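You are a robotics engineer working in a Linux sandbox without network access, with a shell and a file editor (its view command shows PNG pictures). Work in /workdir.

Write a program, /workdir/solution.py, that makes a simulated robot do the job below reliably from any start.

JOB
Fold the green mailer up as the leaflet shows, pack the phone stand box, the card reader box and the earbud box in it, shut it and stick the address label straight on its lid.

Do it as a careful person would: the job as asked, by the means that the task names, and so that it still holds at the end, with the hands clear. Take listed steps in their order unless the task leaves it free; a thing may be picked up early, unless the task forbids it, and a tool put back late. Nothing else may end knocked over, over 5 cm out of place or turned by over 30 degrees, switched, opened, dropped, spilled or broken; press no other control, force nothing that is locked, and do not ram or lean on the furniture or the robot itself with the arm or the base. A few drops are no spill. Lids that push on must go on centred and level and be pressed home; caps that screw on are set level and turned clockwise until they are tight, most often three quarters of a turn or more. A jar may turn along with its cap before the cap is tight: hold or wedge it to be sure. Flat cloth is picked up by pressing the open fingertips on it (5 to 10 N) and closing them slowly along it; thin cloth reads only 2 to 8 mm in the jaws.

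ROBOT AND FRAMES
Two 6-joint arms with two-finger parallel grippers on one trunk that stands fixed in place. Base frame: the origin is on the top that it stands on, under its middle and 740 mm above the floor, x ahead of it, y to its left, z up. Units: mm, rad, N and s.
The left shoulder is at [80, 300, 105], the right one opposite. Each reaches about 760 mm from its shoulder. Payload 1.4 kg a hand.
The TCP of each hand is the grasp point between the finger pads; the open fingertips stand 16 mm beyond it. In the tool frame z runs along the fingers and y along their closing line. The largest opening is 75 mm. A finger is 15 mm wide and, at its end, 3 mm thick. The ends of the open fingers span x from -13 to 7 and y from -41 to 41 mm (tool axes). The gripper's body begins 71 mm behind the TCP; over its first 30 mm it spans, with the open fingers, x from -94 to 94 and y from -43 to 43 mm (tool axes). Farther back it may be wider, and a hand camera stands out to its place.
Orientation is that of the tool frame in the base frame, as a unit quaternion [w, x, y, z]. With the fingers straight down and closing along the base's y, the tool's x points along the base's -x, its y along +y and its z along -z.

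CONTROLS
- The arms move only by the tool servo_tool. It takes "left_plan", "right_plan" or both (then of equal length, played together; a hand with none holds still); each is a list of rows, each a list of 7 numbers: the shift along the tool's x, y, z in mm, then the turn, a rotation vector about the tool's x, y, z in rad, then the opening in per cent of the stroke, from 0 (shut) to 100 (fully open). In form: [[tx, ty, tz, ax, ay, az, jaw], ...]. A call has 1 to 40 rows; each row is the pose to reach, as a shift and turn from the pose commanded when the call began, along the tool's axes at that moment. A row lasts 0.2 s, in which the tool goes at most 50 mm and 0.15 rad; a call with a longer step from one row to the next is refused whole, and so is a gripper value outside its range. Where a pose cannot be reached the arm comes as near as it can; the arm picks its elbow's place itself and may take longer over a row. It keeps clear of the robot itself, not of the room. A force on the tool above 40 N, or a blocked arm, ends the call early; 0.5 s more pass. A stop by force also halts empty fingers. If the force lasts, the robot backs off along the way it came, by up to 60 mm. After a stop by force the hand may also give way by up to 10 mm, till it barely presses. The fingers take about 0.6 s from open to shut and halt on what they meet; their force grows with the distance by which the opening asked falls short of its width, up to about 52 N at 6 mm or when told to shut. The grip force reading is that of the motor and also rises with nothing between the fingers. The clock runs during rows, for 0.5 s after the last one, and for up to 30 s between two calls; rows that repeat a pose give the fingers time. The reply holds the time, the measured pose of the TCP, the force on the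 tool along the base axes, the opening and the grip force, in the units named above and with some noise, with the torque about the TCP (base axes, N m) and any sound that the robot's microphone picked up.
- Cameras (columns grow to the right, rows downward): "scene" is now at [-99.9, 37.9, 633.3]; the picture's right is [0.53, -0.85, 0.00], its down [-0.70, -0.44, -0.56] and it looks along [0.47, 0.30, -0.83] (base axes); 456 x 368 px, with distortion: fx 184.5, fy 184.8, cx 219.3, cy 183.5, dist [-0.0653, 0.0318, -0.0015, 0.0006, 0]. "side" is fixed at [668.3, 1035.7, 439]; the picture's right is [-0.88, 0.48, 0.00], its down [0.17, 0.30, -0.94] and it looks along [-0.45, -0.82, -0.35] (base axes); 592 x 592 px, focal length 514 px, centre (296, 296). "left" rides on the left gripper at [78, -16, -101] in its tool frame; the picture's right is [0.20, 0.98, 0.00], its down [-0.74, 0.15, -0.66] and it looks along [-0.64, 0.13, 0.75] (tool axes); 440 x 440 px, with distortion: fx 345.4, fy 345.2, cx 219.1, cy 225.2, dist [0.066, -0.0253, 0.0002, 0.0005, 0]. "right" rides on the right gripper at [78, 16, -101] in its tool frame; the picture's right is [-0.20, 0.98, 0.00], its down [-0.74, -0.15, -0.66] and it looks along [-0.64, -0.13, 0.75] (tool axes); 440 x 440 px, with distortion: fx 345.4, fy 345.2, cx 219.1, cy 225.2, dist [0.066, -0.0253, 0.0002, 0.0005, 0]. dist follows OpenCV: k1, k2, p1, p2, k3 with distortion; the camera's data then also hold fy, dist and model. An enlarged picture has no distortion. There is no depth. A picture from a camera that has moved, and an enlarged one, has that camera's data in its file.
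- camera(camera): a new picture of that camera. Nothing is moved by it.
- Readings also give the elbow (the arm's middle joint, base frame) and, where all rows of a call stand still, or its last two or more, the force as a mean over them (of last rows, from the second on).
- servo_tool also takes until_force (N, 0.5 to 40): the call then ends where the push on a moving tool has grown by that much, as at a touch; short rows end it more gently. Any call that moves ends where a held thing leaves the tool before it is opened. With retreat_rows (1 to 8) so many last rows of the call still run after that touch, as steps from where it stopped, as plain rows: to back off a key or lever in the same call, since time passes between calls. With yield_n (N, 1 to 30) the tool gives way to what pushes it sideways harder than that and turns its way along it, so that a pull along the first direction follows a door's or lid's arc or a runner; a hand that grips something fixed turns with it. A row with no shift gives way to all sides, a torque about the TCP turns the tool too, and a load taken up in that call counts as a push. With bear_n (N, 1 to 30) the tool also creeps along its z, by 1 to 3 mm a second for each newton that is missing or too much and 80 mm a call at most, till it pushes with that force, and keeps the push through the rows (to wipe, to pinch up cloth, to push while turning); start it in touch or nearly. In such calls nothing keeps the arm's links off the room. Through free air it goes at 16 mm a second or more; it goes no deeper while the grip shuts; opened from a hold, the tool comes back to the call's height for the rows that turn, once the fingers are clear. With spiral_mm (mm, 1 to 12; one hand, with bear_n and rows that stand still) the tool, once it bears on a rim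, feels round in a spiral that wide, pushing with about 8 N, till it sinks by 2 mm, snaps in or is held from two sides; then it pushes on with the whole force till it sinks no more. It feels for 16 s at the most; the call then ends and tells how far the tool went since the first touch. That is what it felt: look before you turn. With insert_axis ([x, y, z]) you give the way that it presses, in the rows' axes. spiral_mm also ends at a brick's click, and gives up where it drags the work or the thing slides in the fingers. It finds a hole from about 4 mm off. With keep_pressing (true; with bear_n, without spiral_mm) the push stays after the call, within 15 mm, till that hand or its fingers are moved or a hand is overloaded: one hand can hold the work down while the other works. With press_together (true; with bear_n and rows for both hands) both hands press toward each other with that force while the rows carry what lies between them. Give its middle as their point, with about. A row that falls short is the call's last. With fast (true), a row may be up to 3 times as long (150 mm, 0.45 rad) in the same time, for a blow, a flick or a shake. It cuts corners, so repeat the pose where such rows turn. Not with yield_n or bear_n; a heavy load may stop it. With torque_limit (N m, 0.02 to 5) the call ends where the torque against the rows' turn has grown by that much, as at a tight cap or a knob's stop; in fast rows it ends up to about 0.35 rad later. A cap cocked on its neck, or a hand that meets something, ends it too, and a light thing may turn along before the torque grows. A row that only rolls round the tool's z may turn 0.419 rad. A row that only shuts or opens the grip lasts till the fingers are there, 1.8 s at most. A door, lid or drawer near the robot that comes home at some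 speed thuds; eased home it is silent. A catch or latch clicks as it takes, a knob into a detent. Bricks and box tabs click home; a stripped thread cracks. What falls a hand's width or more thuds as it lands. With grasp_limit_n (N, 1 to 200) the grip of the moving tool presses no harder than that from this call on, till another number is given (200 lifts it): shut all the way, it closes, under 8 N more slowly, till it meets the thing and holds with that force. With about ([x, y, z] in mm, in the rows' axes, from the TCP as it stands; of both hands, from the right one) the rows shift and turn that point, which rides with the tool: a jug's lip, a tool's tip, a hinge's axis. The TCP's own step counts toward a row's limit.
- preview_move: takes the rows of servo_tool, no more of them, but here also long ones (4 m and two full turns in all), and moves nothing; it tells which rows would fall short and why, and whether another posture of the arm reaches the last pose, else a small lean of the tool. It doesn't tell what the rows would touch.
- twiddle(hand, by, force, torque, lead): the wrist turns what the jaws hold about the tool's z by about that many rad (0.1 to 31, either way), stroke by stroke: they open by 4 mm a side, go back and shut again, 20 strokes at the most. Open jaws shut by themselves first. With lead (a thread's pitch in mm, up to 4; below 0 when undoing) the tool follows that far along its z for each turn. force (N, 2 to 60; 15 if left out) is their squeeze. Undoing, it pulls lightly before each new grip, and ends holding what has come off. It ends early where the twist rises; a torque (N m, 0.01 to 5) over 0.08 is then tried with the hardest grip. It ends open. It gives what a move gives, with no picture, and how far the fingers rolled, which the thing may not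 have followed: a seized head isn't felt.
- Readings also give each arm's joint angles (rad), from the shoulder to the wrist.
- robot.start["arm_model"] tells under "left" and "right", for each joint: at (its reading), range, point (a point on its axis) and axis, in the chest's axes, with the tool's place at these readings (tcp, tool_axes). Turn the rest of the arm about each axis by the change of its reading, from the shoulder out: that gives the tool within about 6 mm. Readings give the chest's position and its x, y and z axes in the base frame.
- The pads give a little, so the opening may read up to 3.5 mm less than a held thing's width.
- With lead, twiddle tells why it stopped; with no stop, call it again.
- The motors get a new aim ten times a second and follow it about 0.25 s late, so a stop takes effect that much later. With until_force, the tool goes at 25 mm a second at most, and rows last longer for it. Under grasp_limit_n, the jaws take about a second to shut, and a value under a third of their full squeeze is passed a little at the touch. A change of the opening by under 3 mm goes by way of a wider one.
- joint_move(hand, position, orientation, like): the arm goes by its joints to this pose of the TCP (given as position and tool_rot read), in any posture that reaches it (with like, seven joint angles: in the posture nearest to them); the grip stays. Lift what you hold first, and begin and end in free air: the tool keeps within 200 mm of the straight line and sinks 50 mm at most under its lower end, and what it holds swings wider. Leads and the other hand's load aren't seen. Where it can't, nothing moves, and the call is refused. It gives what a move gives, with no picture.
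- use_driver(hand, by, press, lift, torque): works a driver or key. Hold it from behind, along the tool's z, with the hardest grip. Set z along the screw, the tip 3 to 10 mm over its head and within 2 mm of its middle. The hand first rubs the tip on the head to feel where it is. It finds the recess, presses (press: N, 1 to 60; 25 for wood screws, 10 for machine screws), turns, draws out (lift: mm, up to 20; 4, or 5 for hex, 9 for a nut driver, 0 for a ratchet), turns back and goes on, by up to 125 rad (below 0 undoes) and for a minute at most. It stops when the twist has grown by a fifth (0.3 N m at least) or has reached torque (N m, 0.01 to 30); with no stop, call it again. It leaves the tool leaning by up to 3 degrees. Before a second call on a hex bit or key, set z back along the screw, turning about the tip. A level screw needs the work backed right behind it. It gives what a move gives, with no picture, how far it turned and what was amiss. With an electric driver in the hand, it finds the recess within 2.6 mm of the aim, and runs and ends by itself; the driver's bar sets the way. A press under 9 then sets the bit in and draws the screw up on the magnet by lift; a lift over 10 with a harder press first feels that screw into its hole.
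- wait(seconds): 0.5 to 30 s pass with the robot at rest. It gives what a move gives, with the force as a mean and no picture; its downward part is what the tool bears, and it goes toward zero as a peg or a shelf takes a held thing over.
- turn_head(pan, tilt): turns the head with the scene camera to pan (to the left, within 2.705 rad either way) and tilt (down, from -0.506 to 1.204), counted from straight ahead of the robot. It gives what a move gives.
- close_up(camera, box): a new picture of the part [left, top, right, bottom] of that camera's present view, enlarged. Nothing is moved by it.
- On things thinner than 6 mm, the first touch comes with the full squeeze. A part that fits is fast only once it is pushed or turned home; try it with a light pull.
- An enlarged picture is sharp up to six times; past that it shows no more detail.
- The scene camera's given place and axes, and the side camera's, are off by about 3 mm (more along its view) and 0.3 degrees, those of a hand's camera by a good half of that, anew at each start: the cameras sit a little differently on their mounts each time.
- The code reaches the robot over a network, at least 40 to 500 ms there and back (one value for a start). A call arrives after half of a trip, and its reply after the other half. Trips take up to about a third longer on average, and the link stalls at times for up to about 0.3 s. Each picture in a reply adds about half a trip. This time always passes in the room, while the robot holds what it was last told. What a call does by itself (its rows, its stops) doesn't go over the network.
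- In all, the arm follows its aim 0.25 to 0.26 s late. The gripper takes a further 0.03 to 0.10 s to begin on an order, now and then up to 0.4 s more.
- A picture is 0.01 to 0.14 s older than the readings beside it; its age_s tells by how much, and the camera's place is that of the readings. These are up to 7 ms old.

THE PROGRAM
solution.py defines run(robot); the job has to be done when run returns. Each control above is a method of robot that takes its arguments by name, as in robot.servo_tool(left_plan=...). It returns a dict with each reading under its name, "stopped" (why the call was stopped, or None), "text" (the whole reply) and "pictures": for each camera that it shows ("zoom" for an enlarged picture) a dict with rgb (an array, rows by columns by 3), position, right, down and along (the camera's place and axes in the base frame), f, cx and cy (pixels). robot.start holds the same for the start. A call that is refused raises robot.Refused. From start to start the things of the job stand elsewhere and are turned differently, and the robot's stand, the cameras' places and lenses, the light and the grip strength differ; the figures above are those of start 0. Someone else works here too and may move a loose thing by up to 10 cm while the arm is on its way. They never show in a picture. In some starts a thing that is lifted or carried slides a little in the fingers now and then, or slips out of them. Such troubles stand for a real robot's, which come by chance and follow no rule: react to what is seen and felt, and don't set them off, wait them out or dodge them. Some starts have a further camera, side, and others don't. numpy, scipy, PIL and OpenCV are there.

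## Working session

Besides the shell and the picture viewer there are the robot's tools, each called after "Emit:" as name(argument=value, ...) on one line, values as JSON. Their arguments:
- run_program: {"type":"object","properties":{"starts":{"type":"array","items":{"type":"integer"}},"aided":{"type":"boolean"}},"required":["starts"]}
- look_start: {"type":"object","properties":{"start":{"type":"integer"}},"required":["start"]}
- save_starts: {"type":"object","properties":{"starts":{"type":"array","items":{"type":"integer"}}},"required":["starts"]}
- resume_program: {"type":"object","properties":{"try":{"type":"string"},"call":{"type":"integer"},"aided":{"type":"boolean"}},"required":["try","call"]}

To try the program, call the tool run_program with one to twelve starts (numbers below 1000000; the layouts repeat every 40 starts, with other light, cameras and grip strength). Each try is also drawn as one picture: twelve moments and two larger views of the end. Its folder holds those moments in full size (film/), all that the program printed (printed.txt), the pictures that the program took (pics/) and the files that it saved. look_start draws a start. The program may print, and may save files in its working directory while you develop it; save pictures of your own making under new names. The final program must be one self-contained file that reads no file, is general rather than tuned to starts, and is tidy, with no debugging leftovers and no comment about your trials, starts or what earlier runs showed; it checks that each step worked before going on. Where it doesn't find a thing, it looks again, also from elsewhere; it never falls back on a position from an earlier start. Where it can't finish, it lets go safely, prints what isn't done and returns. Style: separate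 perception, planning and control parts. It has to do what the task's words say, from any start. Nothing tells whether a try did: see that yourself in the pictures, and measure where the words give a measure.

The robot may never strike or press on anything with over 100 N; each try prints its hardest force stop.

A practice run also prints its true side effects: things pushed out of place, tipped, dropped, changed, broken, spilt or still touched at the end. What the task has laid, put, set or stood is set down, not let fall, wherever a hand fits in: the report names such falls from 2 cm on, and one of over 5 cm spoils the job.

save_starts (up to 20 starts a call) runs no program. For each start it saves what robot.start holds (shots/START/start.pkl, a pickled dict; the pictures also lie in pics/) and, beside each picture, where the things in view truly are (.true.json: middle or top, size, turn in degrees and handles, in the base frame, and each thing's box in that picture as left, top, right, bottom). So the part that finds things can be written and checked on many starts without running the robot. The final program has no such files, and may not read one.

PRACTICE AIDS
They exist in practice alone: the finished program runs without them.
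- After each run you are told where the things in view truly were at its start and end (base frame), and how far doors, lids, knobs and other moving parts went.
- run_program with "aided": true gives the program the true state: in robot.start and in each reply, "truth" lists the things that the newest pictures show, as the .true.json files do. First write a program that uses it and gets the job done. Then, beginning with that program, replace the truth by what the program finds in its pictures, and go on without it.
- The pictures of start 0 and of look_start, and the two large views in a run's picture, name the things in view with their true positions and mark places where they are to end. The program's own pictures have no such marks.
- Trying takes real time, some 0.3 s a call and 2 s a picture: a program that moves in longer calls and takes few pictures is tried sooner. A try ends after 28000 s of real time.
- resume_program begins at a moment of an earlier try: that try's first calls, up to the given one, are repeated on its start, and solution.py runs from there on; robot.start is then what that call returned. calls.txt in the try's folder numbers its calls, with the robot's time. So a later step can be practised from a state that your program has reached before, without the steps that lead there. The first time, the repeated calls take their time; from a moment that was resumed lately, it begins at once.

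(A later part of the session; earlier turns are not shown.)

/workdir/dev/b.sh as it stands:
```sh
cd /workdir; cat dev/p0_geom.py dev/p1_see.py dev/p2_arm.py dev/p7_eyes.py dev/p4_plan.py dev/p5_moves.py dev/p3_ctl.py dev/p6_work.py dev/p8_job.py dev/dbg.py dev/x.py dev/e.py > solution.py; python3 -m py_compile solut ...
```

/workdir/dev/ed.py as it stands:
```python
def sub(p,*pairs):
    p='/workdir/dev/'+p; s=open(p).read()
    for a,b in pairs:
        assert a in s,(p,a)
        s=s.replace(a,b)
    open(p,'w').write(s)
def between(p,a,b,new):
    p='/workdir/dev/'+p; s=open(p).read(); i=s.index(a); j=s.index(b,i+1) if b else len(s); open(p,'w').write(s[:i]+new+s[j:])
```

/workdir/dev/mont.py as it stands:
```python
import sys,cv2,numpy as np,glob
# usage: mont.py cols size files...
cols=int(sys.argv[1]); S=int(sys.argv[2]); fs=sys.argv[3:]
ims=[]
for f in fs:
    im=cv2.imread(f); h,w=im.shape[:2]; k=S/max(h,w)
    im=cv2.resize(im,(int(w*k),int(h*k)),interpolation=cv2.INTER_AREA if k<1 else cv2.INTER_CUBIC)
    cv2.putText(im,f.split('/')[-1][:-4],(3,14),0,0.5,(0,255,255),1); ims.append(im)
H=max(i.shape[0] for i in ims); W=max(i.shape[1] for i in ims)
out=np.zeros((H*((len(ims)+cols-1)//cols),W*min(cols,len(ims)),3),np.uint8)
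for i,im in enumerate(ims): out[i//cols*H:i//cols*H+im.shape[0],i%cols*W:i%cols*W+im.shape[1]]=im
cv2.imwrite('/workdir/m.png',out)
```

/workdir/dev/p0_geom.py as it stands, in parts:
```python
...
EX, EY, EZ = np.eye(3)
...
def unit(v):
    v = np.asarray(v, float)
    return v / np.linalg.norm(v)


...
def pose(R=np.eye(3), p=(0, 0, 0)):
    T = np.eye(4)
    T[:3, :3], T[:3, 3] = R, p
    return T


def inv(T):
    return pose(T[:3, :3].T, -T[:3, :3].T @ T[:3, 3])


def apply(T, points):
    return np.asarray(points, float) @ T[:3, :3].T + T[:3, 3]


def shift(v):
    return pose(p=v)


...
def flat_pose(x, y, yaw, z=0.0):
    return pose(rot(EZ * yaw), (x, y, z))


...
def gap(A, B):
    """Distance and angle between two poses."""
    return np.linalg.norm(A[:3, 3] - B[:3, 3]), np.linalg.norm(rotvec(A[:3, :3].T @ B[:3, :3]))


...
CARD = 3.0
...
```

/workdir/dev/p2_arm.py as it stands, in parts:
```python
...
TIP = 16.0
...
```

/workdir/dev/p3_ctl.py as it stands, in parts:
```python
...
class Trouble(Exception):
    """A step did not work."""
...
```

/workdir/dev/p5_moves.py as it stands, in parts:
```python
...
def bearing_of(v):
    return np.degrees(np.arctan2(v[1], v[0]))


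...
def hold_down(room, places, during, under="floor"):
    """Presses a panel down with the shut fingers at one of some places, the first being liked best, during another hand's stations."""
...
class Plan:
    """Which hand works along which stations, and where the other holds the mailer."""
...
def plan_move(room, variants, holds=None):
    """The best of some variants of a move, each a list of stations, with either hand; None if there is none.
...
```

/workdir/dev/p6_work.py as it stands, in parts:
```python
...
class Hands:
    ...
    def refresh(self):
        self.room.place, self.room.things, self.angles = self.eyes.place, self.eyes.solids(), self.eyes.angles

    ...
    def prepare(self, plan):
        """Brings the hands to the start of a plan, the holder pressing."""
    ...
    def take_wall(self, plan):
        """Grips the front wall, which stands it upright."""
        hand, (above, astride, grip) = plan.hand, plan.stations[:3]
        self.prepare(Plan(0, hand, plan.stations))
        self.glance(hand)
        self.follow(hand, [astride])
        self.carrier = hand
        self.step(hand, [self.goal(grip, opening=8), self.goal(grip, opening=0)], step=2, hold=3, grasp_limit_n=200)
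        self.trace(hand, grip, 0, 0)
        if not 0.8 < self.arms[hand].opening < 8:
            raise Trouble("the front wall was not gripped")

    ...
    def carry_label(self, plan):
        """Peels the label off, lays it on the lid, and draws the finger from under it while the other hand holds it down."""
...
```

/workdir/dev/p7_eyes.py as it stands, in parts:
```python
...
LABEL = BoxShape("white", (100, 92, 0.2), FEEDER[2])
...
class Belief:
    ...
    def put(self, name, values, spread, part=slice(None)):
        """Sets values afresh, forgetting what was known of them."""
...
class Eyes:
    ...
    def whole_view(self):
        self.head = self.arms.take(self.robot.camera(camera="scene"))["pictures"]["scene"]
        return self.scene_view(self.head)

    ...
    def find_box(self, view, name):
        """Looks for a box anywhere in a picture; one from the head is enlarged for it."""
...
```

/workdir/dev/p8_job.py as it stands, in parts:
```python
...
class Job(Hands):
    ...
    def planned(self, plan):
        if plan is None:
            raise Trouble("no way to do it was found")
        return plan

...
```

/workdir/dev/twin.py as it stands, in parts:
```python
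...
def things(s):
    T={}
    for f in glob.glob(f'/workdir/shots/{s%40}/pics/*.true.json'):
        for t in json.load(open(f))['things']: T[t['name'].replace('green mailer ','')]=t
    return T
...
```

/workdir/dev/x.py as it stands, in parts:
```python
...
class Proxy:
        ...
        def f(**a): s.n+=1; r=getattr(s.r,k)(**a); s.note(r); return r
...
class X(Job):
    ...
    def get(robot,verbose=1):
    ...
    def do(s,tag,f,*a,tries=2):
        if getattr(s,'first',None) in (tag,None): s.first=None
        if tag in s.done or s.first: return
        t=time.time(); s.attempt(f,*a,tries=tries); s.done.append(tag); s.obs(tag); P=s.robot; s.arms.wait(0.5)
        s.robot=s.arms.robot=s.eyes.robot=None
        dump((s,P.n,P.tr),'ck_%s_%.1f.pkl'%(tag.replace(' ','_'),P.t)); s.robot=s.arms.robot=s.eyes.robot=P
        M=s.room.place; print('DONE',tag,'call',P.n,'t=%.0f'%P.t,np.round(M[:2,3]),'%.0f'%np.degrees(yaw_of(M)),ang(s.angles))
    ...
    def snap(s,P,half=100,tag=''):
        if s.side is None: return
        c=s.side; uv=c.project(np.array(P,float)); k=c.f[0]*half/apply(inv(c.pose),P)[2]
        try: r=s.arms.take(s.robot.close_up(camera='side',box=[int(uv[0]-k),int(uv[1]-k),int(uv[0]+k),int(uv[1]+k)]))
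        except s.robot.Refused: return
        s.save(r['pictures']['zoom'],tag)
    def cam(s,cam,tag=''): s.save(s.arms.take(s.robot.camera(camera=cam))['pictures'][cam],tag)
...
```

```bash
cd /workdir; cat dev/p5_moves.py
```

```text
# ----------------------------------------------------------------------------
# Planning, part 3: the folds as stations in the mailer's frame
# ----------------------------------------------------------------------------

SIDES = {"+": 1, "-": -1}
OVERFOLD = 151.0
PRESS = 25.0  # N with which the card is held on the table
BITE = 17.0  # how far from a free edge a panel is pushed
# Flaps that are first lifted by a pinch: their length, and the places along the crease where an edge can be had.
FLAPS = {"front": (65.0, (-75, -50, -25, 25, 50, 75)), "inner+": (65.5, (0,)), "inner-": (65.5, (0,))}


def rest_after(angle):
    """Where a crease comes to rest after it has been bent to an angle for a moment."""
    return 5 + max(angle - 17, 0) / 1.8


def outward(name):
    """The way from a flat panel's crease to its free edge."""
    return np.cross(EZ, PANELS[name].axis)


def bearing_of(v):
    return np.degrees(np.arctan2(v[1], v[0]))


def face(name, angles, flat):
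    """Where a flat place on a panel's outer face lies at these angles, and the way into the card there."""
    T = panel_poses(np.eye(4), angles)[name]
    return apply(T, (flat[0], flat[1], 0)), T[:3, 2]


def moved(poses, by):
    """The poses shifted by a vector, or each by its own."""
    poses = poses.copy()
    poses[:, :3, 3] += by
    return poses


def wall_at(angles, wall, angle):
    """The angles with a wall folded. Far over, the floor's corners bend its ears back."""
    back = -np.interp(angle, (118, 128, 149, 158), (0, 22, 45, 71))
    return {**angles, wall: angle, **{f"{wall} ear{tag}": min(back, angles.get(f"{wall} ear{tag}", 0)) for tag in SIDES}}


def side_at(angles, tag, outer, roll):
    """The angles with an outer wall raised and its inner wall rolled over by so much in all."""
    ears = {ear: max(angles.get(ear, 0), outer) for ear in ("front ear" + tag, "back ear" + tag)}
    inner = min(0.87 * roll, 90)
    return {**angles, **ears, "outer" + tag: outer, "top" + tag: roll - inner, "inner" + tag: inner}


def poke(name, angles, flat, short=0.0, axes_=ANY_AXES, by_edge=False, **more):
    """A station at which the shut fingertips push on a panel's outer face, or stand short of it.

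    By a free edge, fingers that would not get under the panel push on that edge with their flank."""
    point, push = face(name, angles, flat)
    poses, fits = touching(axes_, point, push), axes_[:, :, 2] @ push > (-0.5 if push[2] > 0.4 else -0.2)
    if by_edge:
        edge, tip = face(name, angles, flat + BITE * outward(name)[:2])[0], tip_corners(0, 0)
        along, hinge = unit(edge - point), unit(np.cross(edge - point, push))
        flank = tip + (np.vstack([finger_points(0, side)[1] for side in (1, -1)]) - tip) * np.clip(edge[2] - 4, 6, BITE) / 21
        ahead = np.einsum("nij,ni->nj", axes_, np.cross(axes_[:, :, 2], hinge))
        low, high = (corners[(ahead @ corners.T).argmax(1)] for corners in (tip, flank))
        ridge = np.einsum("nij,nj->ni", axes_, low - high)
        slope = np.degrees(np.arctan2(-ridge @ push, -ridge @ along))
        on_edge = poses_at(axes_, edge, high)
        on_edge[:, :3, 3] += np.outer((point - on_edge[:, :3] @ [1, 0, TIP - 8, 1]) @ hinge, hinge)
        poses = np.where((slope > 0)[:, None, None], on_edge, poses)
        fits = (slope < 80) & (slope > -130) & (np.abs(axes_[:, :, 2] @ hinge) < 0.8)
        more.setdefault("grip", (name,))
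        push = unit(push - along * max(push[2] - 0.3, 0) * 1.6)
    away = unit(push * [1, 1, 0]) if push[2] > 0 and by_edge else push
    return Station(moved(poses, -short * away), 0.0, angles, touch=(name,), push=None if short else push,
                   spot=(1, 0, TIP), bias=np.where(fits, 0.0, np.inf), **more)


def pinch(name, angles, along, most):
    """Lifts a flat flap: one fingertip presses the card down by the crease, the other takes the edge round."""
    panel, u, length = PANELS[name], outward(name), FLAPS[name][0]
    opening, inner = length + 9.5, panel.pivot * [1, 1, 0] + along * panel.axis - 4.5 * u
    lean, flip = grid(np.radians(np.arange(-24, 25, 8)), (1, -1))
    upright = np.array([rot(u * a) @ axes(-EZ, y=u * f) for a, f in zip(lean, flip)])
    flaps = (name, panel.parent, "outer+", "outer-")

    def at(roll, height, width, **more):
        turned = rot(panel.axis * np.radians(roll)) @ upright
        spots = np.c_[np.where(lean * flip > 0, -4, 6) * (lean != 0) + (lean == 0), -flip * width / 2, np.full(len(flip), TIP)]
        shape = {**angles, name: max(angles.get(name, 0), roll + 3)}
        return Station(poses_at(turned, inner + height * EZ, spots), width, shape, touch=("table", *flaps), grip=(name,), **more)

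    return [at(0, 60, opening, bias=12 * lean ** 2 + (55 - most) / 4, tag="above"), at(0, 14, opening, keep=True, tag="near"),
            at(-6, 8, opening, keep=True), at(0, CARD, opening, keep=True, tag="down", press=PRESS)] + \
        [at(roll, CARD, length + 4, keep=True, tag="lift", press=PRESS) for roll in np.linspace(0, most, 6)[1:]]


def by_wall(angles, states):
    """Takes the front wall between the fingers and leads the mailer through some states, each a tag, a place and angles."""
    along, lean, flip = grid(np.arange(-75, 76, 25), np.radians(np.arange(-48, 49, 12)), (1, -1))
    turned = np.array([rot(EX * a) @ axes(-EZ, y=EX * f) for a, f in zip(lean, flip)])
    poses = poses_at(turned, np.c_[np.full(len(lean), HALF_X), along, np.full(len(lean), 28)], (0, 0, TIP))
    held = Station(poses, CARD, {**angles, "front": 90}, grip=("front", "front ear+", "front ear-"))

    def astride(shape, **more):
        wide = np.clip(24 + 66 * np.cos(np.radians(shape["front"])), 30, FULL)
        at = moved(poses, (wide / 2 - 9 - 6 * (shape["front"] > 75)) * EX - 6 * (shape["front"] < 60) * EZ)
        return held.like(at, opening=wide, angles=shape, tag="astride", **more), held.like(moved(at, 55 * EZ), opening=wide, angles=shape, tag="above", **more)

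    stations = [*astride(angles)[::-1], held.like(poses, tag="grip")]
    stations[0].keep, stations[0].bias = False, 3 * lean ** 2 + np.abs(along) / 100
    for tag, place, shape in states:
        T = turn_about(PANELS["front"].pivot, PANELS["front"].axis * np.radians(shape["front"] - 90))
        stations.append(held.like(T @ poses, place=place, angles=shape, tag=tag, touch=("table",)))
    return stations + list(astride({**shape, "front": 90 if states[0][0] == "over" else max(angles["front"], 45)}, place=place))


def slide_by_wall(angles, start, goal):
    distance, turn = gap(start, goal)
    count = 1 + int(max(distance / 50, turn / 0.2))
    return by_wall(angles, [("slide", blend(start, goal, (i + 1) / count), {**angles, "front": 90}) for i in range(count)])


def bend_front(angles, place, most):
    states = [("over", place, wall_at(angles, "front", a)) for a in np.linspace(90, most, 5)[1:]]
    return by_wall(angles, states + [("upright", place, {**angles, "front": 90, "front ear+": -18, "front ear-": -18})])


def crease_back(angles, place, most):
    """Tips the floor up round the back crease, and sets it down again with the back wall at the angle it has kept."""
    def tipped(tag, angle, back):
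        T = place @ turn_about(PANELS["back"].pivot, -PANELS["back"].axis * np.radians(angle))
        return tag, T, {**angles, "back": back, "front": 90 - min(angle / 4, 12)}

    rest = rest_after(most)
    return by_wall(angles, [tipped("up", a, a) for a in np.linspace(0, most, 7)[1:]] + [tipped("down", a, rest) for a in np.linspace(rest, 0, 4)])


def curl_side(angles, tag):
    """Pushes a lifted inner wall over, then bears nearer to its crease, which takes the outer wall up with it."""
    name, s = "inner" + tag, SIDES[tag]
    first = angles.get("outer" + tag, 0), angles.get("top" + tag, 0) + angles.get(name, 0)
    stations = drawn_back(poke(name, angles, (0, s * (240 - BITE)), short=12, by_edge=True, grip=(), tag="near"), 40)
    for outer, roll, y in ((0, 0, 240 - BITE), (3, 36, 240 - BITE), (6, 50, 221), (12, 66, 212), (25, 74, 205), (45, 78, 204), (65, 82, 206), (87, 88, 208)):
        shape = side_at(angles, tag, max(outer, first[0]), max(roll, first[1]))
        stations.append(poke(name, shape, (0, s * y), by_edge=y > 215))
    return stations


def drawn_back(station, by):
    """A station and, before it, the same tool poses drawn back along the fingers."""
    first = station.like(moved(station.poses, -by * station.poses[:, :3, 2]), bias=station.bias, keep=False, tag="above")
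    return [first, station.like(station.poses, tag=station.tag)]


def fold_back(angles, along, reach):
    """Folds the creased back wall far over by pushing on the lid just beyond its crease; the lid leads a little."""
    contact, first, name = (-reach, along), angles["back"], "lid" if reach > 128 else "back"
    stations = drawn_back(poke(name, angles, contact, short=8, tag="near"), 50)
    for a in np.linspace(first, OVERFOLD, 2 + int((OVERFOLD - first) / 12)):
        lead = min(0.22 * min(a - first, 9 + 0.46 * a), 2.1 * (OVERFOLD - a))
        stations.append(poke(name, {**wall_at(angles, "back", a), "lid": lead * (name == "lid")}, contact))
    return stations


def fold_ear(angles, name, goal=150.0):
    """Pushes an ear round, low down, where the push hardly bends its wall."""
    flat, first = (78 * (1 if "front" in name else -1), 147 * SIDES[name[-1]]), angles.get(name, 0)
    stations = [poke(name, angles, flat, short=14, tag="near")]
    return stations + [poke(name, {**angles, name: a}, flat) for a in np.linspace(first, goal, 2 + int((goal - first) / 22))]


def fold_wing(angles, name, goal):
    """Pushes a wing round; the lid gives a little to the push."""
    flat, first = (-180, 134 * SIDES[name[-1]]), angles.get(name, 0)
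    stations = [poke(name, angles, flat, short=16, tag="near"), poke(name, angles, flat)]
    for a in np.linspace(first, goal, 2 + int((goal - first) / 22))[1:]:
        stations.append(poke(name, {**angles, name: a, "lid": angles.get("lid", 0) + 7 * np.cos(np.radians(a))}, flat))
    return stations


def bend_tuck(angles, s):
    """Takes the tuck flap by one side, bends it, and swings the lid forward by it."""
    lean, flip = grid(np.radians(np.arange(-40, 41, 10)), (1, -1))
    grips = poses_at(np.array([rot(EZ * a) @ axes(-s * EY, y=EZ * f) for a, f in zip(lean, flip)]), np.array([-281, s * 70, CARD / 2]), (1, 0, TIP))
    first = angles.get("lid", 0), angles.get("tuck", 0)

    def at(lid, tuck, opening=CARD, out=0, **more):
        shape = {**angles, "lid": lid, "tuck": tuck}
        return Station(panel_poses(np.eye(4), shape)["tuck"] @ moved(grips, s * out * EY), opening, shape, grip=("tuck", "lid"), keep=True, **more)

    stations = [at(*first, 44, 50, tag="above", bias=2 * lean ** 2), at(*first, 44, tag="astride"), at(*first, tag="grip")]
    stations[0].keep = False
    stations += [at(first[0], tuck, tag="bend") for tuck in np.linspace(first[1], 98, 5)[1:]]
    stations += [at(lid, tuck, tag="swing") for lid, tuck in ((18, 78), (36, 58), (54, 50))]
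    return stations + [at(24, 50, tag="back"), at(24, 50, 22, tag="astride"), at(24, 50, 22, 40, tag="above")]


def tuck_in(angles, side):
    """One fingertip bends the tuck flap in. The other comes to bear on the lid, and takes it down once the flap is in the box."""
    lean, y = grid(np.radians(np.arange(-48, 49, 8)), (-40, -20, 0, 20, 40))
    first = angles.get("lid", 0), angles.get("tuck", 0)

    def at(lid, tuck, slope=None, opening=None, short=0.0, by="tuck", **more):
        shape = {**angles, "lid": lid, "tuck": tuck}
        (point, push), (rear, down) = face("tuck", shape, (-281, 0)), face("lid", shape, (-214, 0))
        across = unit(point - rear) if slope is None else rot(EY * np.radians(slope)) @ EX
        opening = np.linalg.norm(point - rear) if opening is None else opening
        turned = np.array([rot(across * a) @ axes(np.cross(EY, across), y=side * across) for a in lean])
        finger, point, push = (side, point, push) if by == "tuck" else (-side, rear, down)
        poses = moved(touching(turned, point - short * push, push, opening, finger), np.outer(y, EY))
        return Station(poses, opening, shape, touch=("tuck", "lid"), grip=("tuck", "lid") if tuck > 80 else (),
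                       spot=tip_corners(opening, finger).mean(0), keep=True, **more)

    stations = [at(*first, 0, 70, short=18, bias=3 * lean ** 2 + np.abs(y) / 40, tag="near")]
    stations[0].keep = False
    stations += [at(first[0] + (48 - first[0]) * t, first[1] + (88 - first[1]) * t, 0, 70 - 16 * t, tag="bend") for t in (0, 0.33, 0.67, 1)]
    stations += [at(lid, tuck, tag="bend") for lid, tuck in ((52, 102), (57, 116), (65, 116), (73, 116))]
    stations += [at(74, 108, 22, 52, by="lid", tag="free"), at(76, 103, 6, 66, by="lid", tag="free"), at(83, 97, 4, 66, by="lid", tag="free")]
    return stations + [at(90, 90, 4, 66, by="lid", tag="shut"), at(90, 90, 4, 66, short=45, by="lid", tag="off")]


def carry_label(angles, source, targets, lay_dips=(15, 25)):
    """Takes the label by its overhanging edge, peels it off and lays it at one of some poses, all in the mailer's frame."""
    bearing, flip, x, dip, lay, target = grid(np.arange(-75, 76, 15), (90, -90), (-34, -17, 0, 17, 34), (0, 12, 24, 36), lay_dips, np.arange(len(targets)))
    hold = np.c_[x, np.full(len(x), LABEL.size[1] / 2 - 11), np.zeros(len(x))]
    taken = source @ poses_at(tool_axes(bearing - 90, dip, flip), hold, (1, 0, TIP))
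    laid = np.array(targets)[target] @ poses_at(tool_axes(bearing - 90, lay, flip), hold + 4 * EZ, (1, 0, TIP))
    inward, length = -np.array(targets)[target][:, :3, 1], LABEL.size[1] - 11
    bias = (bearing / 60) ** 2 + (dip / 16) ** 2 + (x / 40) ** 2 + (lay - 15) / 15 + target * 0.5
    stations = [Station(moved(taken, 35 * source[:3, 1]), 26.0, angles, bias=bias, tag="above")]
    stations += [Station(poses, opening, angles, grip=("label", "lid"), keep=True, tag=tag) for poses, opening, tag in (
        (taken, 26.0, "take"), (moved(taken, 56 * EZ - 22 * source[:3, 1]), 0.0, "peel"), (moved(taken, 100 * EZ), 0.0, "peel"),
        *((moved(laid, h * EZ + (length - np.sqrt(max(length ** 2 - h ** 2, 45 ** 2))) * inward), 0.0, "lay") for h in (95, 60, 45, 30, 15, 0)),
        (moved(laid, 4 * EZ), 8.0, "open"), (moved(laid, 4 * EZ - 28 * inward), 8.0, "off"), (moved(laid, 30 * EZ - 45 * inward), 8.0, "off"))]
    stations[4].swing = np.inf
    return stations


def roll_side(angles, tag, side):
    """One fingertip rolls the inner wall over and down while the other comes to back the outer wall."""
    name, s = "inner" + tag, SIDES[tag]
    lean, x = grid(np.radians(np.arange(-32, 33, 8)), (-14, 0, 14))
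    walls = (name, "top" + tag, "outer" + tag, "front ear" + tag, "back ear" + tag)
    first = angles.get("outer" + tag, 0), angles.get("top" + tag, 0) + angles.get(name, 0)

    def at(outer, roll, tilt, short=0.0, **more):
        shape = side_at(angles, tag, outer, roll)
        tilt = np.radians(tilt)
        across = s * np.cos(tilt) * EY - np.sin(tilt) * EZ
        point, push = face(name, shape, (0, s * 222))
        back, back_push = face("outer" + tag, shape, (0, s * 150))
        opening = min(FULL, (back - point) @ back_push / (across @ back_push) + np.interp(roll, (60, 125, 180), (14, 3, 0)))
        turned = np.array([rot(across * s * a) @ axes(np.cross(across, s * EX), y=-side * across) for a in lean])
        corners = finger_points(opening, side)[0]
        poses = touching(turned, point - short * push, push, opening, side)
        return Station(moved(poses, np.outer(x, EX)), opening, shape, touch=walls, grip=walls if roll > 115 else (),
                       push=None if short else push, spot=corners.mean(0), **more)

    stations = [at(*first, 55, short=16, bias=4 * lean ** 2 + np.abs(x) / 14, tag="near")]
    for share, tilt in ((0, 55), (0.33, 48), (0.67, 40), (1, 32)):
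        stations.append(at(first[0] + (88 - first[0]) * share, first[1] + (100 - first[1]) * share, tilt, keep=True))
    stations += [at(90, roll, tilt, keep=True) for roll, tilt in ((118, 22), (135, 14), (150, 8), (165, 3))]
    stations.append(at(90, 180, 0, keep=True, tag="squeeze"))
    last = stations[-1]
    return stations + [last.like(last.poses, opening=26.0, tag="open"), last.like(moved(last.poses, 24 * EZ + 12 * EX), opening=26.0, tag="off")]


def transfer(angles, size, source, targets, height):
    """Takes a box across its width from one pose to one of some others, all in the mailer's frame."""
    turn, lean, target = grid(np.arange(4) if size[0] < 60 else (0, 2), np.radians(np.arange(-45, 46, 15)), np.arange(len(targets)))
    grips = poses_at(np.array([rot(EZ * t * np.pi / 2) @ rot(EY * a) @ axes(-EZ, y=EY) for t, a in zip(turn, lean)]),
                     np.outer(4 + 6 * np.abs(lean), EZ), (1, 0, TIP))
    taken, put = source @ grips, np.array(targets)[target] @ grips
    wide, snug = min(size[1] + 22, FULL), size[1] + 9
    return [Station(moved(taken, 45 * EZ), wide, angles, bias=5 * lean ** 2 + target * 0.02, tag="above")] + [
        Station(poses, opening, angles, touch=("table",), keep=True, tag=tag) for poses, opening, tag in (
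            (taken, wide, "take"), (moved(taken, height * EZ), size[1], "lifted"), (moved(put, height * EZ), size[1], "over"),
            (moved(put, 30 * EZ), size[1], "near"), (put, snug, "put"), (moved(put, 35 * EZ), snug, "off"))]


HOLD_AXES = all_axes((90, 77, 64, 51, 40))[::2]


def hold_down(room, places, during, under="floor"):
    """Presses a panel down with the shut fingers at one of some places, the first being liked best, during another hand's stations."""
    places = [xy for xy in places if room.inland(apply(room.place, (*xy, 0))) > 8]
    if not places:
        return None
    height = face("lid", during[-1].angles, (-190, 0))[0][2] if under == "lid" else CARD
    poses = np.vstack([touching(HOLD_AXES, np.array([x, y, height]), -EZ) for x, y in places])
    bias = 3 * (1 + poses[:, 2, 2]) + np.repeat(np.arange(len(places)), len(HOLD_AXES)) * 0.5
    picked = sorted({0, *np.linspace(len(during) // 2, len(during) - 1, 4).astype(int)})
    stations = []
    for each in (during[i] for i in picked[::-1]):
        T = panel_poses(np.eye(4), each.angles)["back" if under == "back" else "floor"]
        stations.append(Station(T @ poses, 0.0, each.angles, touch=(under, "outer+", "outer-", "table"),
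                                bias=0.0 if stations else bias, keep=bool(stations), tag="down", press=PRESS))
        stations[-1].place = each.place
    return stations + [stations[-1].like(moved(poses, 14 * EZ), tag="near")]


def places(*each):
    return [flat_pose(x, y, np.radians(yaw)) for x, y, yaw in each]


# Places for the mailer at which the arms' joints allow the moves of a stage.
FLAT_PLACES = places((345, 35, -25), (345, -35, 25), (355, 20, -20), (355, -25, 20), (320, 20, -20), (310, 0, 0), (355, 80, -20))
BACK_PLACES = places((345, 10, 0), (360, 20, 0), (335, 0, -15), (335, 0, 15), (360, 20, -20), (360, -25, 20), (375, 0, 0))
SIDE_PLACES = {"-": places((310, -10, 175), (310, 0, 150), (350, -80, 180), (310, -60, 150)),
               "+": places((310, 0, -150), (310, -60, -150), (350, -80, 180), (310, 60, -150))}
WING_PLACES = {"-": places((310, 0, -150), (310, 0, 180)), "+": places((310, 0, 150), (310, 0, 180))}
LID_PLACES = places((310, 0, -150), (310, 0, 150))


class Plan:
    """Which hand works along which stations, and where the other holds the mailer."""

    def __init__(self, cost, hand, stations, holder=None):
        self.cost, self.hand, self.stations, self.holder = cost, hand, stations, holder


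def other(hand):
    return HANDS[1 - HANDS.index(hand)]


def side_of(room, hand):
    """On which side of the mailer a hand works when the arms do not cross."""
    return np.sign(room.kins[hand].side * room.place[1, 1])


def plan_move(room, variants, holds=None):
    """The best of some variants of a move, each a list of stations, with either hand; None if there is none.

    holds(stations) gives the stations of the hand that keeps the mailer still meanwhile."""
    found = []
    for hand in HANDS:
        for stations in variants(side_of(room, hand)):
            cost = room.chain(hand, stations)
            if np.isfinite(cost):
                found.append(Plan(cost, hand, stations))
    best = None
    for plan in sorted(found, key=lambda p: p.cost)[:5]:
        if best is not None and plan.cost > best.cost - 0.5:
            break
        if holds is not None:
            plan.holder = holds(plan.stations, side_of(room, plan.hand))
            plan.cost += 0.5 * room.chain(other(plan.hand), plan.holder, [room.sweep(plan.hand, plan.stations)]) if plan.holder else np.inf
        if plan.cost < (np.inf if best is None else best.cost):
            best = plan
    return best


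def work_side(stations):
    """On which side of the mailer's middle line a move ends."""
    return 1 if apply(stations[-1].pose, (0, 0, TIP))[1] > 0 else -1


def plan_pinch(room, angles, name):
    for most in (55, 46, 38, 30):
        plan = plan_move(room, lambda side: [pinch(name, angles, along, most) for along in FLAPS[name][1]])
        if plan:
            return plan
    return None


def plan_fold_back(room, angles):
    """The lid sweeps over the floor, so the other hand holds the flat side wall next to the push."""
    def holds(stations, side):
        return hold_down(room, [(x, -side * y) for y in (120, 140, 160) for x in (10, 30, -15)], stations)
    return plan_move(room, lambda side: [fold_back(angles, -side * along, reach) for along in (78, 45) for reach in (115, 146)], holds)


def plan_bend_front(room, angles):
    for most in (153, 149, 145):
        plan = plan_move(room, lambda side: [bend_front(angles, room.place, most)])
        if plan:
            return plan
    return None


def plan_crease_back(room, angles):
    def holds(stations, side):
        s = -work_side(stations)
        return hold_down(room, [(x, y * s) for x in (-82, -90) for y in (50, 80)], [each for each in stations if each.tag in ("grip", "up")], "back")

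    if min(room.card_clearance(room.place, {**angles, "back": a}) for a in (4, 10, 20, 35, 55)) < 2:
        return None
    for most in (104, 96, 88):
        plan = plan_move(room, lambda side: [crease_back(angles, room.place, most)], holds)
        if plan:
            return plan
    return None


def plan_ear(room, angles, name):
    s = SIDES[name[-1]]
    return plan_move(room, lambda side: [fold_ear(angles, name)],
                     lambda stations, side: hold_down(room, [(0, 0), (0, -30 * s), (20, -30 * s), (0, -60 * s), (20, -60 * s)], stations))


def plan_side(room, angles, tag, variants):
    """The other hand holds the floor, or the far side wall while that lies flat."""
    s = SIDES[tag]
    far = angles.get("outer" + ("-" if tag == "+" else "+"), 0)
    places = [(x, -y * s) for y in (20, 45, 70) for x in (0, 25)] + [(x, -125 * s) for x in (0, 25) if far < 10]
    return plan_move(room, variants, lambda stations, side: hold_down(room, places, stations))


def plan_curl(room, angles, tag):
    return plan_side(room, angles, tag, lambda side: [curl_side(angles, tag)])


def plan_roll(room, angles, tag):
    return plan_side(room, angles, tag, lambda side: [roll_side(angles, tag, finger) for finger in (1, -1)])


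def plan_wing(room, angles, name, goal=160.0):
    s = SIDES[name[-1]]
    return plan_move(room, lambda side: [fold_wing(angles, name, goal)],
                     lambda stations, side: hold_down(room, [(x, -y * s) for y in (20, 50) for x in (20, 0, 35)], stations))


def plan_bend_tuck(room, angles):
    return plan_move(room, lambda side: [bend_tuck(angles, s) for s in (1, -1)])


def plan_tuck_in(room, angles):
    return plan_move(room, lambda side: [tuck_in(angles, finger) for finger in (1, -1)])


LABEL_SPOT = (-1.0, 17.0)  # where the leaflet has the label's middle


def plan_label(room, angles, place):
    """Plans to take the label from its place. The other hand holds its far half down while the first comes free."""
    height = face("lid", angles, (-190, 0))[0][2]
    targets = [flat_pose(*LABEL_SPOT, yaw, height) for yaw in (-np.pi / 2, np.pi / 2)]

    def holds(stations, side):
        off = np.sign(apply(stations[-1].pose, (0, 0, -100))[:2] - LABEL_SPOT)
        return hold_down(room, [LABEL_SPOT - off * xy for xy in ((0, 10), (15, 15), (0, 30), (25, 30))], stations[-4:], "lid")
    return plan_move(room, lambda side: [carry_label(angles, inv(room.place) @ place @ shift(LABEL.foot * EZ), targets)], holds)


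def plan_slide(room, angles, goal):
    """Plans to move the mailer as far towards a place as one grip allows."""
    least = min(room.card_clearance(room.place, angles), 2)
    for share in (1, 0.75, 0.5, 0.3):
        end = blend(room.place, goal, share)
        if all(room.card_clearance(blend(room.place, end, t), angles) >= least for t in np.linspace(0.1, 1, 10)):
            plan = plan_move(room, lambda side: [slide_by_wall(angles, room.place, end)])
            if plan:
                return plan
    return None


def plan_transfer(room, angles, name, targets, height=40.0):
    """Plans to put a box down at one of some poses in the base frame."""
    box, back = room.things[name], inv(room.place)

    def variants(side):
        stations = transfer(angles, box.size, back @ box.pose, [back @ T for T in targets], height)
        stations[3].swing = np.inf
        return [stations]
    return plan_move(room.without(name), variants)


def lookouts(room, angles, hand, mount, aims, distances, rng, balls=(), count=400):
    """True joint angles, well clear of everything, at which a hand's camera looks down at one of some points."""
    turned = ANY_AXES[rng.integers(len(ANY_AXES), size=5 * count)]
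    sight = unit(mount[:3, :3] @ [0, -0.25, 1])
    turned = turned[(turned @ sight)[:, 2] < -0.6][:count]
    spots = mount[:3, 3] + rng.uniform(*distances, (len(turned), 1)) * sight
    T = poses_at(turned, np.asarray(aims)[rng.integers(len(aims), size=len(turned))], spots)
    kin = room.kins[hand]
    q = kin.solve(T)[0]
    q = q[(kin.slack(T) > 0.1) & (np.abs(q[:, 4] - np.pi / 2) < 1.1) & (T[:, 2, 3] > 110)]
    if not len(q):
        return q
    centres = arm_balls(kin, q, FULL)
    return q[np.minimum(clearance(centres, room.solids(angles), balls), own_clearance(kin, centres)) >= FAR - 1]


def blank_points(place, angles):
    return np.vstack([apply(T, np.c_[PANELS[name].outline, np.zeros(len(PANELS[name].outline))]) for name, T in panel_poses(place, angles).items()])


def distance_to_blank(xy, places):
    """How far some points lie from the flat blank at the nearest of some places."""
    points = np.c_[xy, np.zeros(len(xy))]
    return np.min([((apply(inv(place), points)[:, :2] @ FAN) - extents).max(1) for place in places for extents in CardShape.extents.values()], 0)


def parking(room, ground, name, places):
    """Poses on bare table where a box is out of the way of a blank at some places."""
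    box, xy = room.things[name], np.column_stack(grid(np.arange(75, 700, 25), np.arange(-750, 751, 25)))
    away = distance_to_blank(xy, places) - box.radius
    free = np.min([np.linalg.norm(xy - thing.middle[:2], axis=1) - thing.radius for thing in room.things.values() if thing is not box], 0, initial=1e3)
    reach = np.min([np.abs(np.linalg.norm(xy - kin.base[:2], axis=1) - 300) for kin in room.kins.values()], 0)
    cost = np.linalg.norm(xy - box.middle[:2], axis=1) / 400 + 4 * np.exp(-away / 35) + (reach / 130) ** 4
    cost[(ground.room_at(xy) < box.radius + 5) | (free < box.radius + 25) | (away < 20)] = np.inf
    return [flat_pose(*xy[i], yaw) for i in np.argsort(cost)[:30:3] if np.isfinite(cost[i]) for yaw in np.arange(4) * np.pi / 4]
```

```bash
cd /workdir; cat runs/049_start18/log.txt; ls runs/049_start18; grep -n "def find_box" -A48 dev/p7_eyes.py; grep -n "def whole_view" -B12 -A22 dev/p7_eyes.py
```

```text
t0 69.5
resumed /workdir/runs/048_start18/ck_survey_69.7.pkl
{'leaflet': [[-80.0, 506.0], [-216.0, 506.0], [-275.0, 506.0]]} [[-344.0, -536.0], [408.0, -536.0], [408.0, 992.0], [-344.0, 992.0]]
label [261.97 492.82  -2.25] {'name': 'address label', 'centre': [263.0, 490.0, 75.0], 'size': [100.0, 92.0, 0.0], 'yaw': 51.0, 'tilt': 0, 'foot_top_z': [74.0, 76.0]}
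PLAN left 1.1 b68 d12 -> b-60 d48 hold [ -12. -134.]b98 d64
grip [-34.  35.  75.] b-60 d12
Traceback (most recent call last):
  File "solution.py", line 2673, in run
    try: main(robot)
         ~~~~^^^^^^^
  File "solution.py", line 2696, in main
    c.carry_label(plan); c.snap(apply(room.place,(0,0,0)),130,'end')
    ~~~~~~~~~~~~~^^^^^^
  File "solution.py", line 2336, in carry_label
    raise Trouble("the label is not where it was")
<run_path>.Trouble: the label is not where it was
calls.txt
film
film.png
log.txt
pics
printed.txt
solution.py
253:    def find_box(self, view, name):
254-        """Looks for a box anywhere in a picture; one from the head is enlarged for it."""
255-        shape, known = SHAPES[name], name in self.belief
256-        for xy in search_box(view, shape, self.belief[name] if known else None)[:3]:
257-            if shape is LABEL and feeder_side(view, xy, best_yaw(view, shape, xy))[1] < 0.5:
258-                continue
259-            close = self.head_view(np.r_[xy, shape.foot], 0.5 * shape.size[0] + 50) if view.source == "scene" else view
260-            xy = [*search_box(close, shape, xy), xy][0]
261-            yaw, was = best_yaw(close, shape, xy), self.belief[name][2] if known else 0.0
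262-            yaw = was + wrap(yaw - was, np.pi / 2 if shape.size[0] == shape.size[1] else np.pi)
263-            before = copy.deepcopy(self.belief)
264-            self.belief.put(name, [*xy, feeder_side(close, xy, yaw)[0] if shape is LABEL else yaw], [12, 12, 0.2])
265-            if self.fit(close, name, rough=shape is not LABEL):
266-                return True
267-            self.recall(before)
268-        return False
269-
270-    def find_blank(self, view):
271-        place, share = search_mailer(view)
272-        if share < 0.3:
273-            return False
274-        self.belief.put("mailer", np.r_[place, np.zeros(len(CARD_SHAPE.creases))], np.r_[10, 10, 0.06, np.full(len(CARD_SHAPE.creases), 0.1)])
275-        self.ground = Ground(view, self.place)
276-        self.ground.add(view)
277-        return self.fit(self.head_view(apply(self.place, (-60, 0, 0)), 240), "mailer", (12, 7, 4, 3))
278-
279-    def track(self, view):
280-        """Fits the mailer to a picture; if it is not where it was, looks farther round."""
281-        self.belief.blur("mailer", [0.5, 0.5, 0.003], slice(3))
282-        if self.fit(view, "mailer"):
283-            return True
284-        before = copy.deepcopy(self.belief)
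285-        self.belief.blur("mailer", [40, 40, 0.15], slice(3))
286-        if len(before.last[2]) >= 30 and self.fit(view, "mailer", (12, 7, 4, 2.5, 2), rough=True):
287-            return True
288-        self.recall(before)
289-        return False
290-
291-    def recall(self, belief):
292-        self.belief = belief
293-        for hand in HANDS:
294-            self.arms[hand].kin.adopt(belief[hand])
295-
296-    def expect(self, angles=(), spread=3.0, place=None, slip=0.0):
297-        """Takes note of what a move should have done to the mailer, and by how many mm that may have slipped."""
298-        for name in angles:
299-            self.belief.put("mailer", angles[name], spread, 3 + CARD_SHAPE.creases.index(name))
300-        if place is not None:
301-            self.belief.put("mailer", [*place[:2, 3], yaw_of(place)], np.zeros(3), slice(3))
220-        picture = picture or self.arms.take(self.robot.camera(camera=hand))["pictures"][hand]
221-        arm = self.arms[hand]
222-        q, heading, keep = arm.q, arm.heading, np.exp(-np.linalg.norm(arm.q - self.posture[hand]) / 0.6)
223-        self.belief.blur(hand, Kinematics.SPREAD[Kinematics.LOCAL] * np.sqrt(1 - keep ** 2), Kinematics.LOCAL, keep)
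224-        self.posture[hand] = q
225-        return self.prepared(View(picture), hand, lambda errors: arm.camera(q, heading, errors))
226-
227-    def turn_head(self, point):
228-        pan = np.clip(np.arctan2(point[1], point[0] + 160), -2.7, 2.7)
229-        self.arms.take(self.robot.turn_head(pan=float(pan), tilt=float(min(np.arctan2(630, np.hypot(point[0] + 100, point[1])), 1.2))))
230-        return self.whole_view()
231-
232:    def whole_view(self):
233-        self.head = self.arms.take(self.robot.camera(camera="scene"))["pictures"]["scene"]
234-        return self.scene_view(self.head)
235-
236-    def head_view(self, point, radius):
237-        """An enlarged picture of a ball, from the head."""
238-        points = point + radius * np.vstack([np.eye(3), -np.eye(3)[:2]])
239-        head = View(self.head)
240-        if not head.shows(head.project(points), 0).all():
241-            head = self.turn_head(point)
242-        uv = np.clip(head.project(points), 0, head.size)
243-        half = min(max(np.ptp(uv, axis=0).max() / 2, 36), head.size.min() / 2)
244-        middle = np.clip((uv.min(0) + uv.max(0)) / 2, half, head.size - half)
245-        box = [int(v) for v in (*(middle - half), *(middle + half))]
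246-        return self.scene_view(self.arms.take(self.robot.close_up(camera="scene", box=box))["pictures"]["zoom"])
247-
248-    def fit(self, view, name, reaches=(7, 4, 2.5, 2), rough=False):
249-        good = self.belief.fit(view, name, reaches, rough)
250-        self.recall(self.belief)
251-        return good
252-
253-    def find_box(self, view, name):
254-        """Looks for a box anywhere in a picture; one from the head is enlarged for it."""
```

```bash
cd /workdir; python3 - <<'E'
import sys; sys.path.insert(0,'dev')
from ed import *
sub('p6_work.py',('''        self.prepare(Plan(0, hand, plan.stations))
        found = self.eyes.find_box(self.eyes.whole_view(), "label")
        self.refresh()
        distance, turn = gap(was.pose, self.room.things["label"].pose)
        if not found or distance + 60 * turn > 20:
            raise Trouble("the label is not where it was")
''','''        self.prepare(Plan(0, hand, plan.stations))
        self.trace(hand, above, 0, 0)
'''))
E
cat > dev/e.py <<'E'
def main(robot):
    c=X.get(robot,1)
    c.do('survey',c.survey)
    room=c.room; t=c.robot.tr.get('address label'); print('label',c.eyes.belief['label'],t,c.robot.tr.get('label feeder'))
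    c.eyes.belief.put('label',[*t['centre'][:2],c.eyes.belief['label'][2]],[1,1,.01]); c.refresh()
    place=flat_pose(*c.eyes.belief['label'])
    targets=[flat_pose(x,y,a,CARD) for x,y in((0,-60),(0,-150)) for a in np.arange(4)*np.pi/2]
    def holds(st,side):
        tip=apply(st[-4].pose,(0,0,TIP))[:2]; u=unit(st[-4].pose[:2,2])
        return hold_down(room,[tip+u*d for d in(45,55)],st[-4:])
    V=lambda side:[carry_label({},inv(room.place)@place@shift(LABEL.foot*EZ),targets,(36,48))]
    plan=c.planned(plan_move(room,V,holds) or plan_move(room,V))
    G=inv(place)@room.place@plan.stations[1].pose; print('grip',np.round(apply(G,(1,0,TIP))),'b%.0f d%.0f'%(bearing_of(G[:3,2])+90,np.degrees(np.arcsin(-G[2,2]))))
    def trace(h,st,e,l):
        if st.tag=='feel': return
        a=c.arms[h]; P=a.tip
        c.snap(P,85,st.tag); c.cam(h,'h'+st.tag)
        t=c.robot.tr.get('address label',{}); f=c.robot.tr.get('label feeder',{})
        print(st.tag,np.round(P),'w%.1f g%.0f'%(a.opening,a.grip),np.round(a.force),{k:v for k,v in t.items() if k not in('name','box')} if 'address label' in c.robot.last else '',f.get('centre'))
    c.trace=trace
    c.carry_label(plan); c.snap(apply(room.place,(0,0,0)),130,'end')
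E
sh dev/b.sh
```

```text
(no output)
```

Emit:
resume_program(try="048_start18", call=38, aided=true)

```text
start 18: the program ran to its end; ended at 124 s after 49 calls; force stops 0; side effects: order label feed tipped; order label is still touched; picture: runs/050_start18/film.png
truly, at the start (base frame, mm): green mailer middle [271.0, 169.0, 2.0], turned 103.0 degrees; phone stand box middle [226.0, -181.0, 9.0], turned -142.0 degrees; green mailer inside top [267.0, 168.0, 3.0], turned 103.0 degrees; card reader box middle [108.0, -107.0, 9.0], turned -79.0 degrees; earbud box middle [344.0, -295.0, 10.0], turned -116.0 degrees; address label middle [263.0, 490.0, 75.0], turned 51.0 degrees; green mailer right front ear middle [332.0, 314.0, 2.0], turned to -0.0 degrees (shut 90.0, open 0.0); green mailer front wall middle [362.0, 190.0, 2.0], turned to 0.0 degrees (shut 90.0, open 0.0); green mailer right outer wall middle [240.0, 301.0, 2.0], turned to 0.0 degrees (shut 90.0, open 0.0); green mailer right wall top middle [232.0, 336.0, 2.0], turned to 0.0 degrees (shut 90.0, open 0.0); green mailer right inner wall middle [224.0, 371.0, 2.0], turned to 0.0 degrees (shut 90.0, open 0.0); green mailer left front ear middle [391.0, 66.0, 2.0], turned to -0.0 degrees (shut 90.0, open 0.0); green mailer right back ear middle [152.0, 272.0, 2.0], turned to 0.0 degrees (shut 90.0, open 0.0); label feeder middle [235.0, 514.0, 38.0], turned 51.0 degrees; green mailer back wall middle [179.0, 147.0, 2.0], turned to -0.0 degrees (shut 90.0, open 0.0); green mailer left inner wall middle [319.0, -33.0, 2.0], turned to 0.0 degrees (shut 90.0, open 0.0)
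truly, at the end (base frame, mm): green mailer middle [236.0, 117.0, 2.0], turned 92.0 degrees; phone stand box middle [226.0, -181.0, 9.0], turned -142.0 degrees; green mailer inside top [232.0, 117.0, 3.0], turned 92.0 degrees; card reader box middle [108.0, -107.0, 9.0], turned -79.0 degrees; earbud box middle [344.0, -295.0, 10.0], turned -116.0 degrees; address label middle [235.0, 114.0, 26.0], turned -66.0 degrees; green mailer left front ear middle [334.0, -7.0, 2.0], turned to 0.5 degrees (shut 90.0, open 0.0); green mailer left outer wall middle [241.0, -19.0, 2.0], turned to 0.0 degrees (shut 90.0, open 0.0); green mailer back wall middle [142.0, 114.0, 2.0], turned to -0.0 degrees (shut 90.0, open 0.0); green mailer front wall middle [330.0, 120.0, 2.0], turned to -0.3 degrees (shut 90.0, open 0.0); green mailer left wall top middle [242.0, -55.0, 2.0], turned to 0.0 degrees (shut 90.0, open 0.0); green mailer left back ear middle [148.0, -14.0, 2.0], turned to 0.0 degrees (shut 90.0, open 0.0); green mailer left inner wall middle [244.0, -90.0, 2.0], turned to 0.0 degrees (shut 90.0, open 0.0); label feeder middle [366.0, 139.0, 63.0], turned -178.0 degrees; green mailer lid middle [50.0, 110.0, 2.0], turned to 0.0 degrees (shut 90.0, open 0.0); green mailer left lid wing middle [53.0, -6.0, 2.0], turned to 0.0 degrees (shut 90.0, open 0.0)
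truly, parts that move: green mailer right front ear turns from 90 (shut) to 0 (open) degrees: -0 at the start, -0 to 0.3 on the way, 0.3 at the end; green mailer front wall turns from 90 (shut) to 0 (open) degrees: 0 at the start, -0.5 to 0 on the way, -0.3 at the end; green mailer right outer wall turns from 90 (shut) to 0 (open) degrees: 0 at the start, 0 to 0 on the way, 0 at the end; green mailer right wall top turns from 90 (shut) to 0 (open) degrees: 0 at the start, 0 to 0 on the way, 0 at the end; green mailer right inner wall turns from 90 (shut) to 0 (open) degrees: 0 at the start, 0 to 0 on the way, 0 at the end; green mailer left front ear turns from 90 (shut) to 0 (open) degrees: -0 at the start, -0 to 0.5 on the way, 0.5 at the end; green mailer right back ear turns from 90 (shut) to 0 (open) degrees: 0 at the start, 0 to 0 on the way, 0 at the end; green mailer back wall turns from 90 (shut) to 0 (open) degrees: -0 at the start, -0 to 0.1 on the way, -0 at the end
```

```bash
cd /workdir/runs/050_start18; cut -c1-220 log.txt; ls s*.png | tr '\n' ' '; python3 ../../dev/mont.py 5 380 $(ls s*.png | grep -v _h); cp m.png m1.png;  python3 ../../dev/mont.py 5 380 $(ls s*.png | grep _h)
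```

```text
t0 69.5
resumed /workdir/runs/048_start18/ck_survey_69.7.pkl
label [261.97 492.82  -2.25] {'name': 'address label', 'centre': [263.0, 490.0, 75.0], 'size': [100.0, 92.0, 0.0], 'yaw': 51.0, 'tilt': 0, 'foot_top_z': [74.0, 76.0]} {'name': 'label feeder', 'centre': [235.0, 514.0, 38.
PLAN left 1.1 b68 d12 -> b-60 d48 hold [ -12. -134.]b98 d64
grip [-34.  35.  75.] b-60 d12
above [339. 472.  75.] w26.4 g0 [-1. -2.  3.] {'centre': [263.0, 490.0, 75.0], 'size': [100.0, 92.0, 0.0], 'yaw': 51.0, 'tilt': 0, 'foot_top_z': [74.0, 76.0]} [235.0, 514.0, 38.0]
take [311. 494.  76.] w26.4 g0 [ 4. -2. -2.] {'centre': [263.0, 490.0, 75.0], 'size': [100.0, 92.0, 0.0], 'yaw': 51.0, 'tilt': 0, 'foot_top_z': [74.0, 76.0]} [235.0, 514.0, 38.0]
take [313. 495.  79.] w1.0 g59 [-2. -1.  0.] {'centre': [263.0, 491.0, 78.0], 'size': [100.0, 92.0, 0.0], 'yaw': 51.0, 'tilt': 0, 'foot_top_z': [75.0, 82.0]} [235.0, 514.0, 38.0]
peel [302. 505. 109.] w0.9 g59 [  0.   2. -20.] {'centre': [252.0, 504.0, 99.0], 'size': [100.0, 92.0, 0.0], 'yaw': 47.0, 'tilt': 13, 'foot_top_z': [84.0, 114.0]} [228.0, 520.0, 55.0]
peel [325. 488. 142.] w2.9 g58 [ -0.   2. -23.] {'centre': [278.0, 485.0, 120.0], 'size': [100.0, 92.0, 0.0], 'yaw': 45.0, 'tilt': 34, 'foot_top_z': [91.0, 149.0]} [268.0, 489.0, 68.0]
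lay [293. 109.  89.] w0.3 g56 [ 6.  2. -3.] {'centre': [326.0, 149.0, 100.0], 'size': [100.0, 92.0, 0.0], 'yaw': -80.0, 'tilt': 47, 'foot_top_z': [62.0, 139.0]} [354.0, 188.0, 73.0]
lay [292.  89.  71.] w0.5 g59 [3. 4. 8.] {'centre': [329.0, 122.0, 95.0], 'size': [100.0, 92.0, 0.0], 'yaw': -74.0, 'tilt': 60, 'foot_top_z': [54.0, 136.0]} [354.0, 170.0, 74.0]
lay [269.  73.  52.] w0.1 g55 [1. 1. 3.] {'centre': [300.0, 105.0, 85.0], 'size': [100.0, 92.0, 0.0], 'yaw': -75.0, 'tilt': 64, 'foot_top_z': [32.0, 138.0]} [366.0, 139.0, 63.0]
lay [261.  72.  36.] w0.1 g55 [1. 1. 3.] {'centre': [294.0, 104.0, 68.0], 'size': [100.0, 92.0, 0.0], 'yaw': -76.0, 'tilt': 59, 'foot_top_z': [17.0, 120.0]} [366.0, 139.0, 63.0]
lay [257.  70.  23.] w0.1 g55 [-0.  2.  4.] {'centre': [291.0, 104.0, 54.0], 'size': [100.0, 92.0, 0.0], 'yaw': -75.0, 'tilt': 58, 'foot_top_z': [3.0, 105.0]} [366.0, 139.0, 63.0]
lay [266.  64.  20.] w0.1 g56 [-4.  3. 10.] {'centre': [298.0, 99.0, 54.0], 'size': [100.0, 92.0, 0.0], 'yaw': -72.0, 'tilt': 58, 'foot_top_z': [3.0, 105.0]} [366.0, 139.0, 63.0]
open [257.  70.  12.] w7.9 g0 [ 0. -0. -4.] {'centre': [292.0, 105.0, 49.0], 'size': [100.0, 92.0, 0.0], 'yaw': -75.0, 'tilt': 52, 'foot_top_z': [3.0, 96.0]} [366.0, 139.0, 63.0]
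off [229.  61.  12.] w7.9 g0 [ 1.  2. -0.] {'centre': [265.0, 109.0, 19.0], 'size': [100.0, 92.0, 0.0], 'yaw': -74.0, 'tilt': 15, 'foot_top_z': [3.0, 35.0]} [366.0, 139.0, 63.0]
off [212.  58.  37.] w7.9 g0 [ 2.  0. -3.] {'centre': [235.0, 113.0, 26.0], 'size': [100.0, 92.0, 0.0], 'yaw': -66.0, 'tilt': 22, 'foot_top_z': [3.0, 49.0]} [366.0, 139.0, 63.0]
s01_above.png s02_habove.png s03_take.png s04_htake.png s05_take.png s06_htake.png s07_peel.png s08_hpeel.png s09_peel.png s10_hpeel.png s11_lay.png s12_hlay.png s13_lay.png s14_hlay.png s15_lay.png s16_hlay.png s17_lay.png s18_hlay.png s19_lay.png s20_hlay.png s21_lay.png s22_hlay.png s23_open.png s24_hopen.png s25_off.png s26_hoff.png s27_off.png s28_hoff.png s29_end.png cp: cannot stat 'm.png': No such file or directory
```

```bash
cd /workdir; cat dev/mont.py; cd runs/050_start18; python3 ../../dev/mont.py 5 380 $(ls s*.png | grep -v _h); cp /workdir/m.png /workdir/m1.png;  python3 ../../dev/mont.py 5 380 $(ls s*.png | grep _h)
```

```text
import sys,cv2,numpy as np,glob
# usage: mont.py cols size files...
cols=int(sys.argv[1]); S=int(sys.argv[2]); fs=sys.argv[3:]
ims=[]
for f in fs:
    im=cv2.imread(f); h,w=im.shape[:2]; k=S/max(h,w)
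    im=cv2.resize(im,(int(w*k),int(h*k)),interpolation=cv2.INTER_AREA if k<1 else cv2.INTER_CUBIC)
    cv2.putText(im,f.split('/')[-1][:-4],(3,14),0,0.5,(0,255,255),1); ims.append(im)
H=max(i.shape[0] for i in ims); W=max(i.shape[1] for i in ims)
out=np.zeros((H*((len(ims)+cols-1)//cols),W*min(cols,len(ims)),3),np.uint8)
for i,im in enumerate(ims): out[i//cols*H:i//cols*H+im.shape[0],i%cols*W:i%cols*W+im.shape[1]]=im
cv2.imwrite('/workdir/m.png',out)
```

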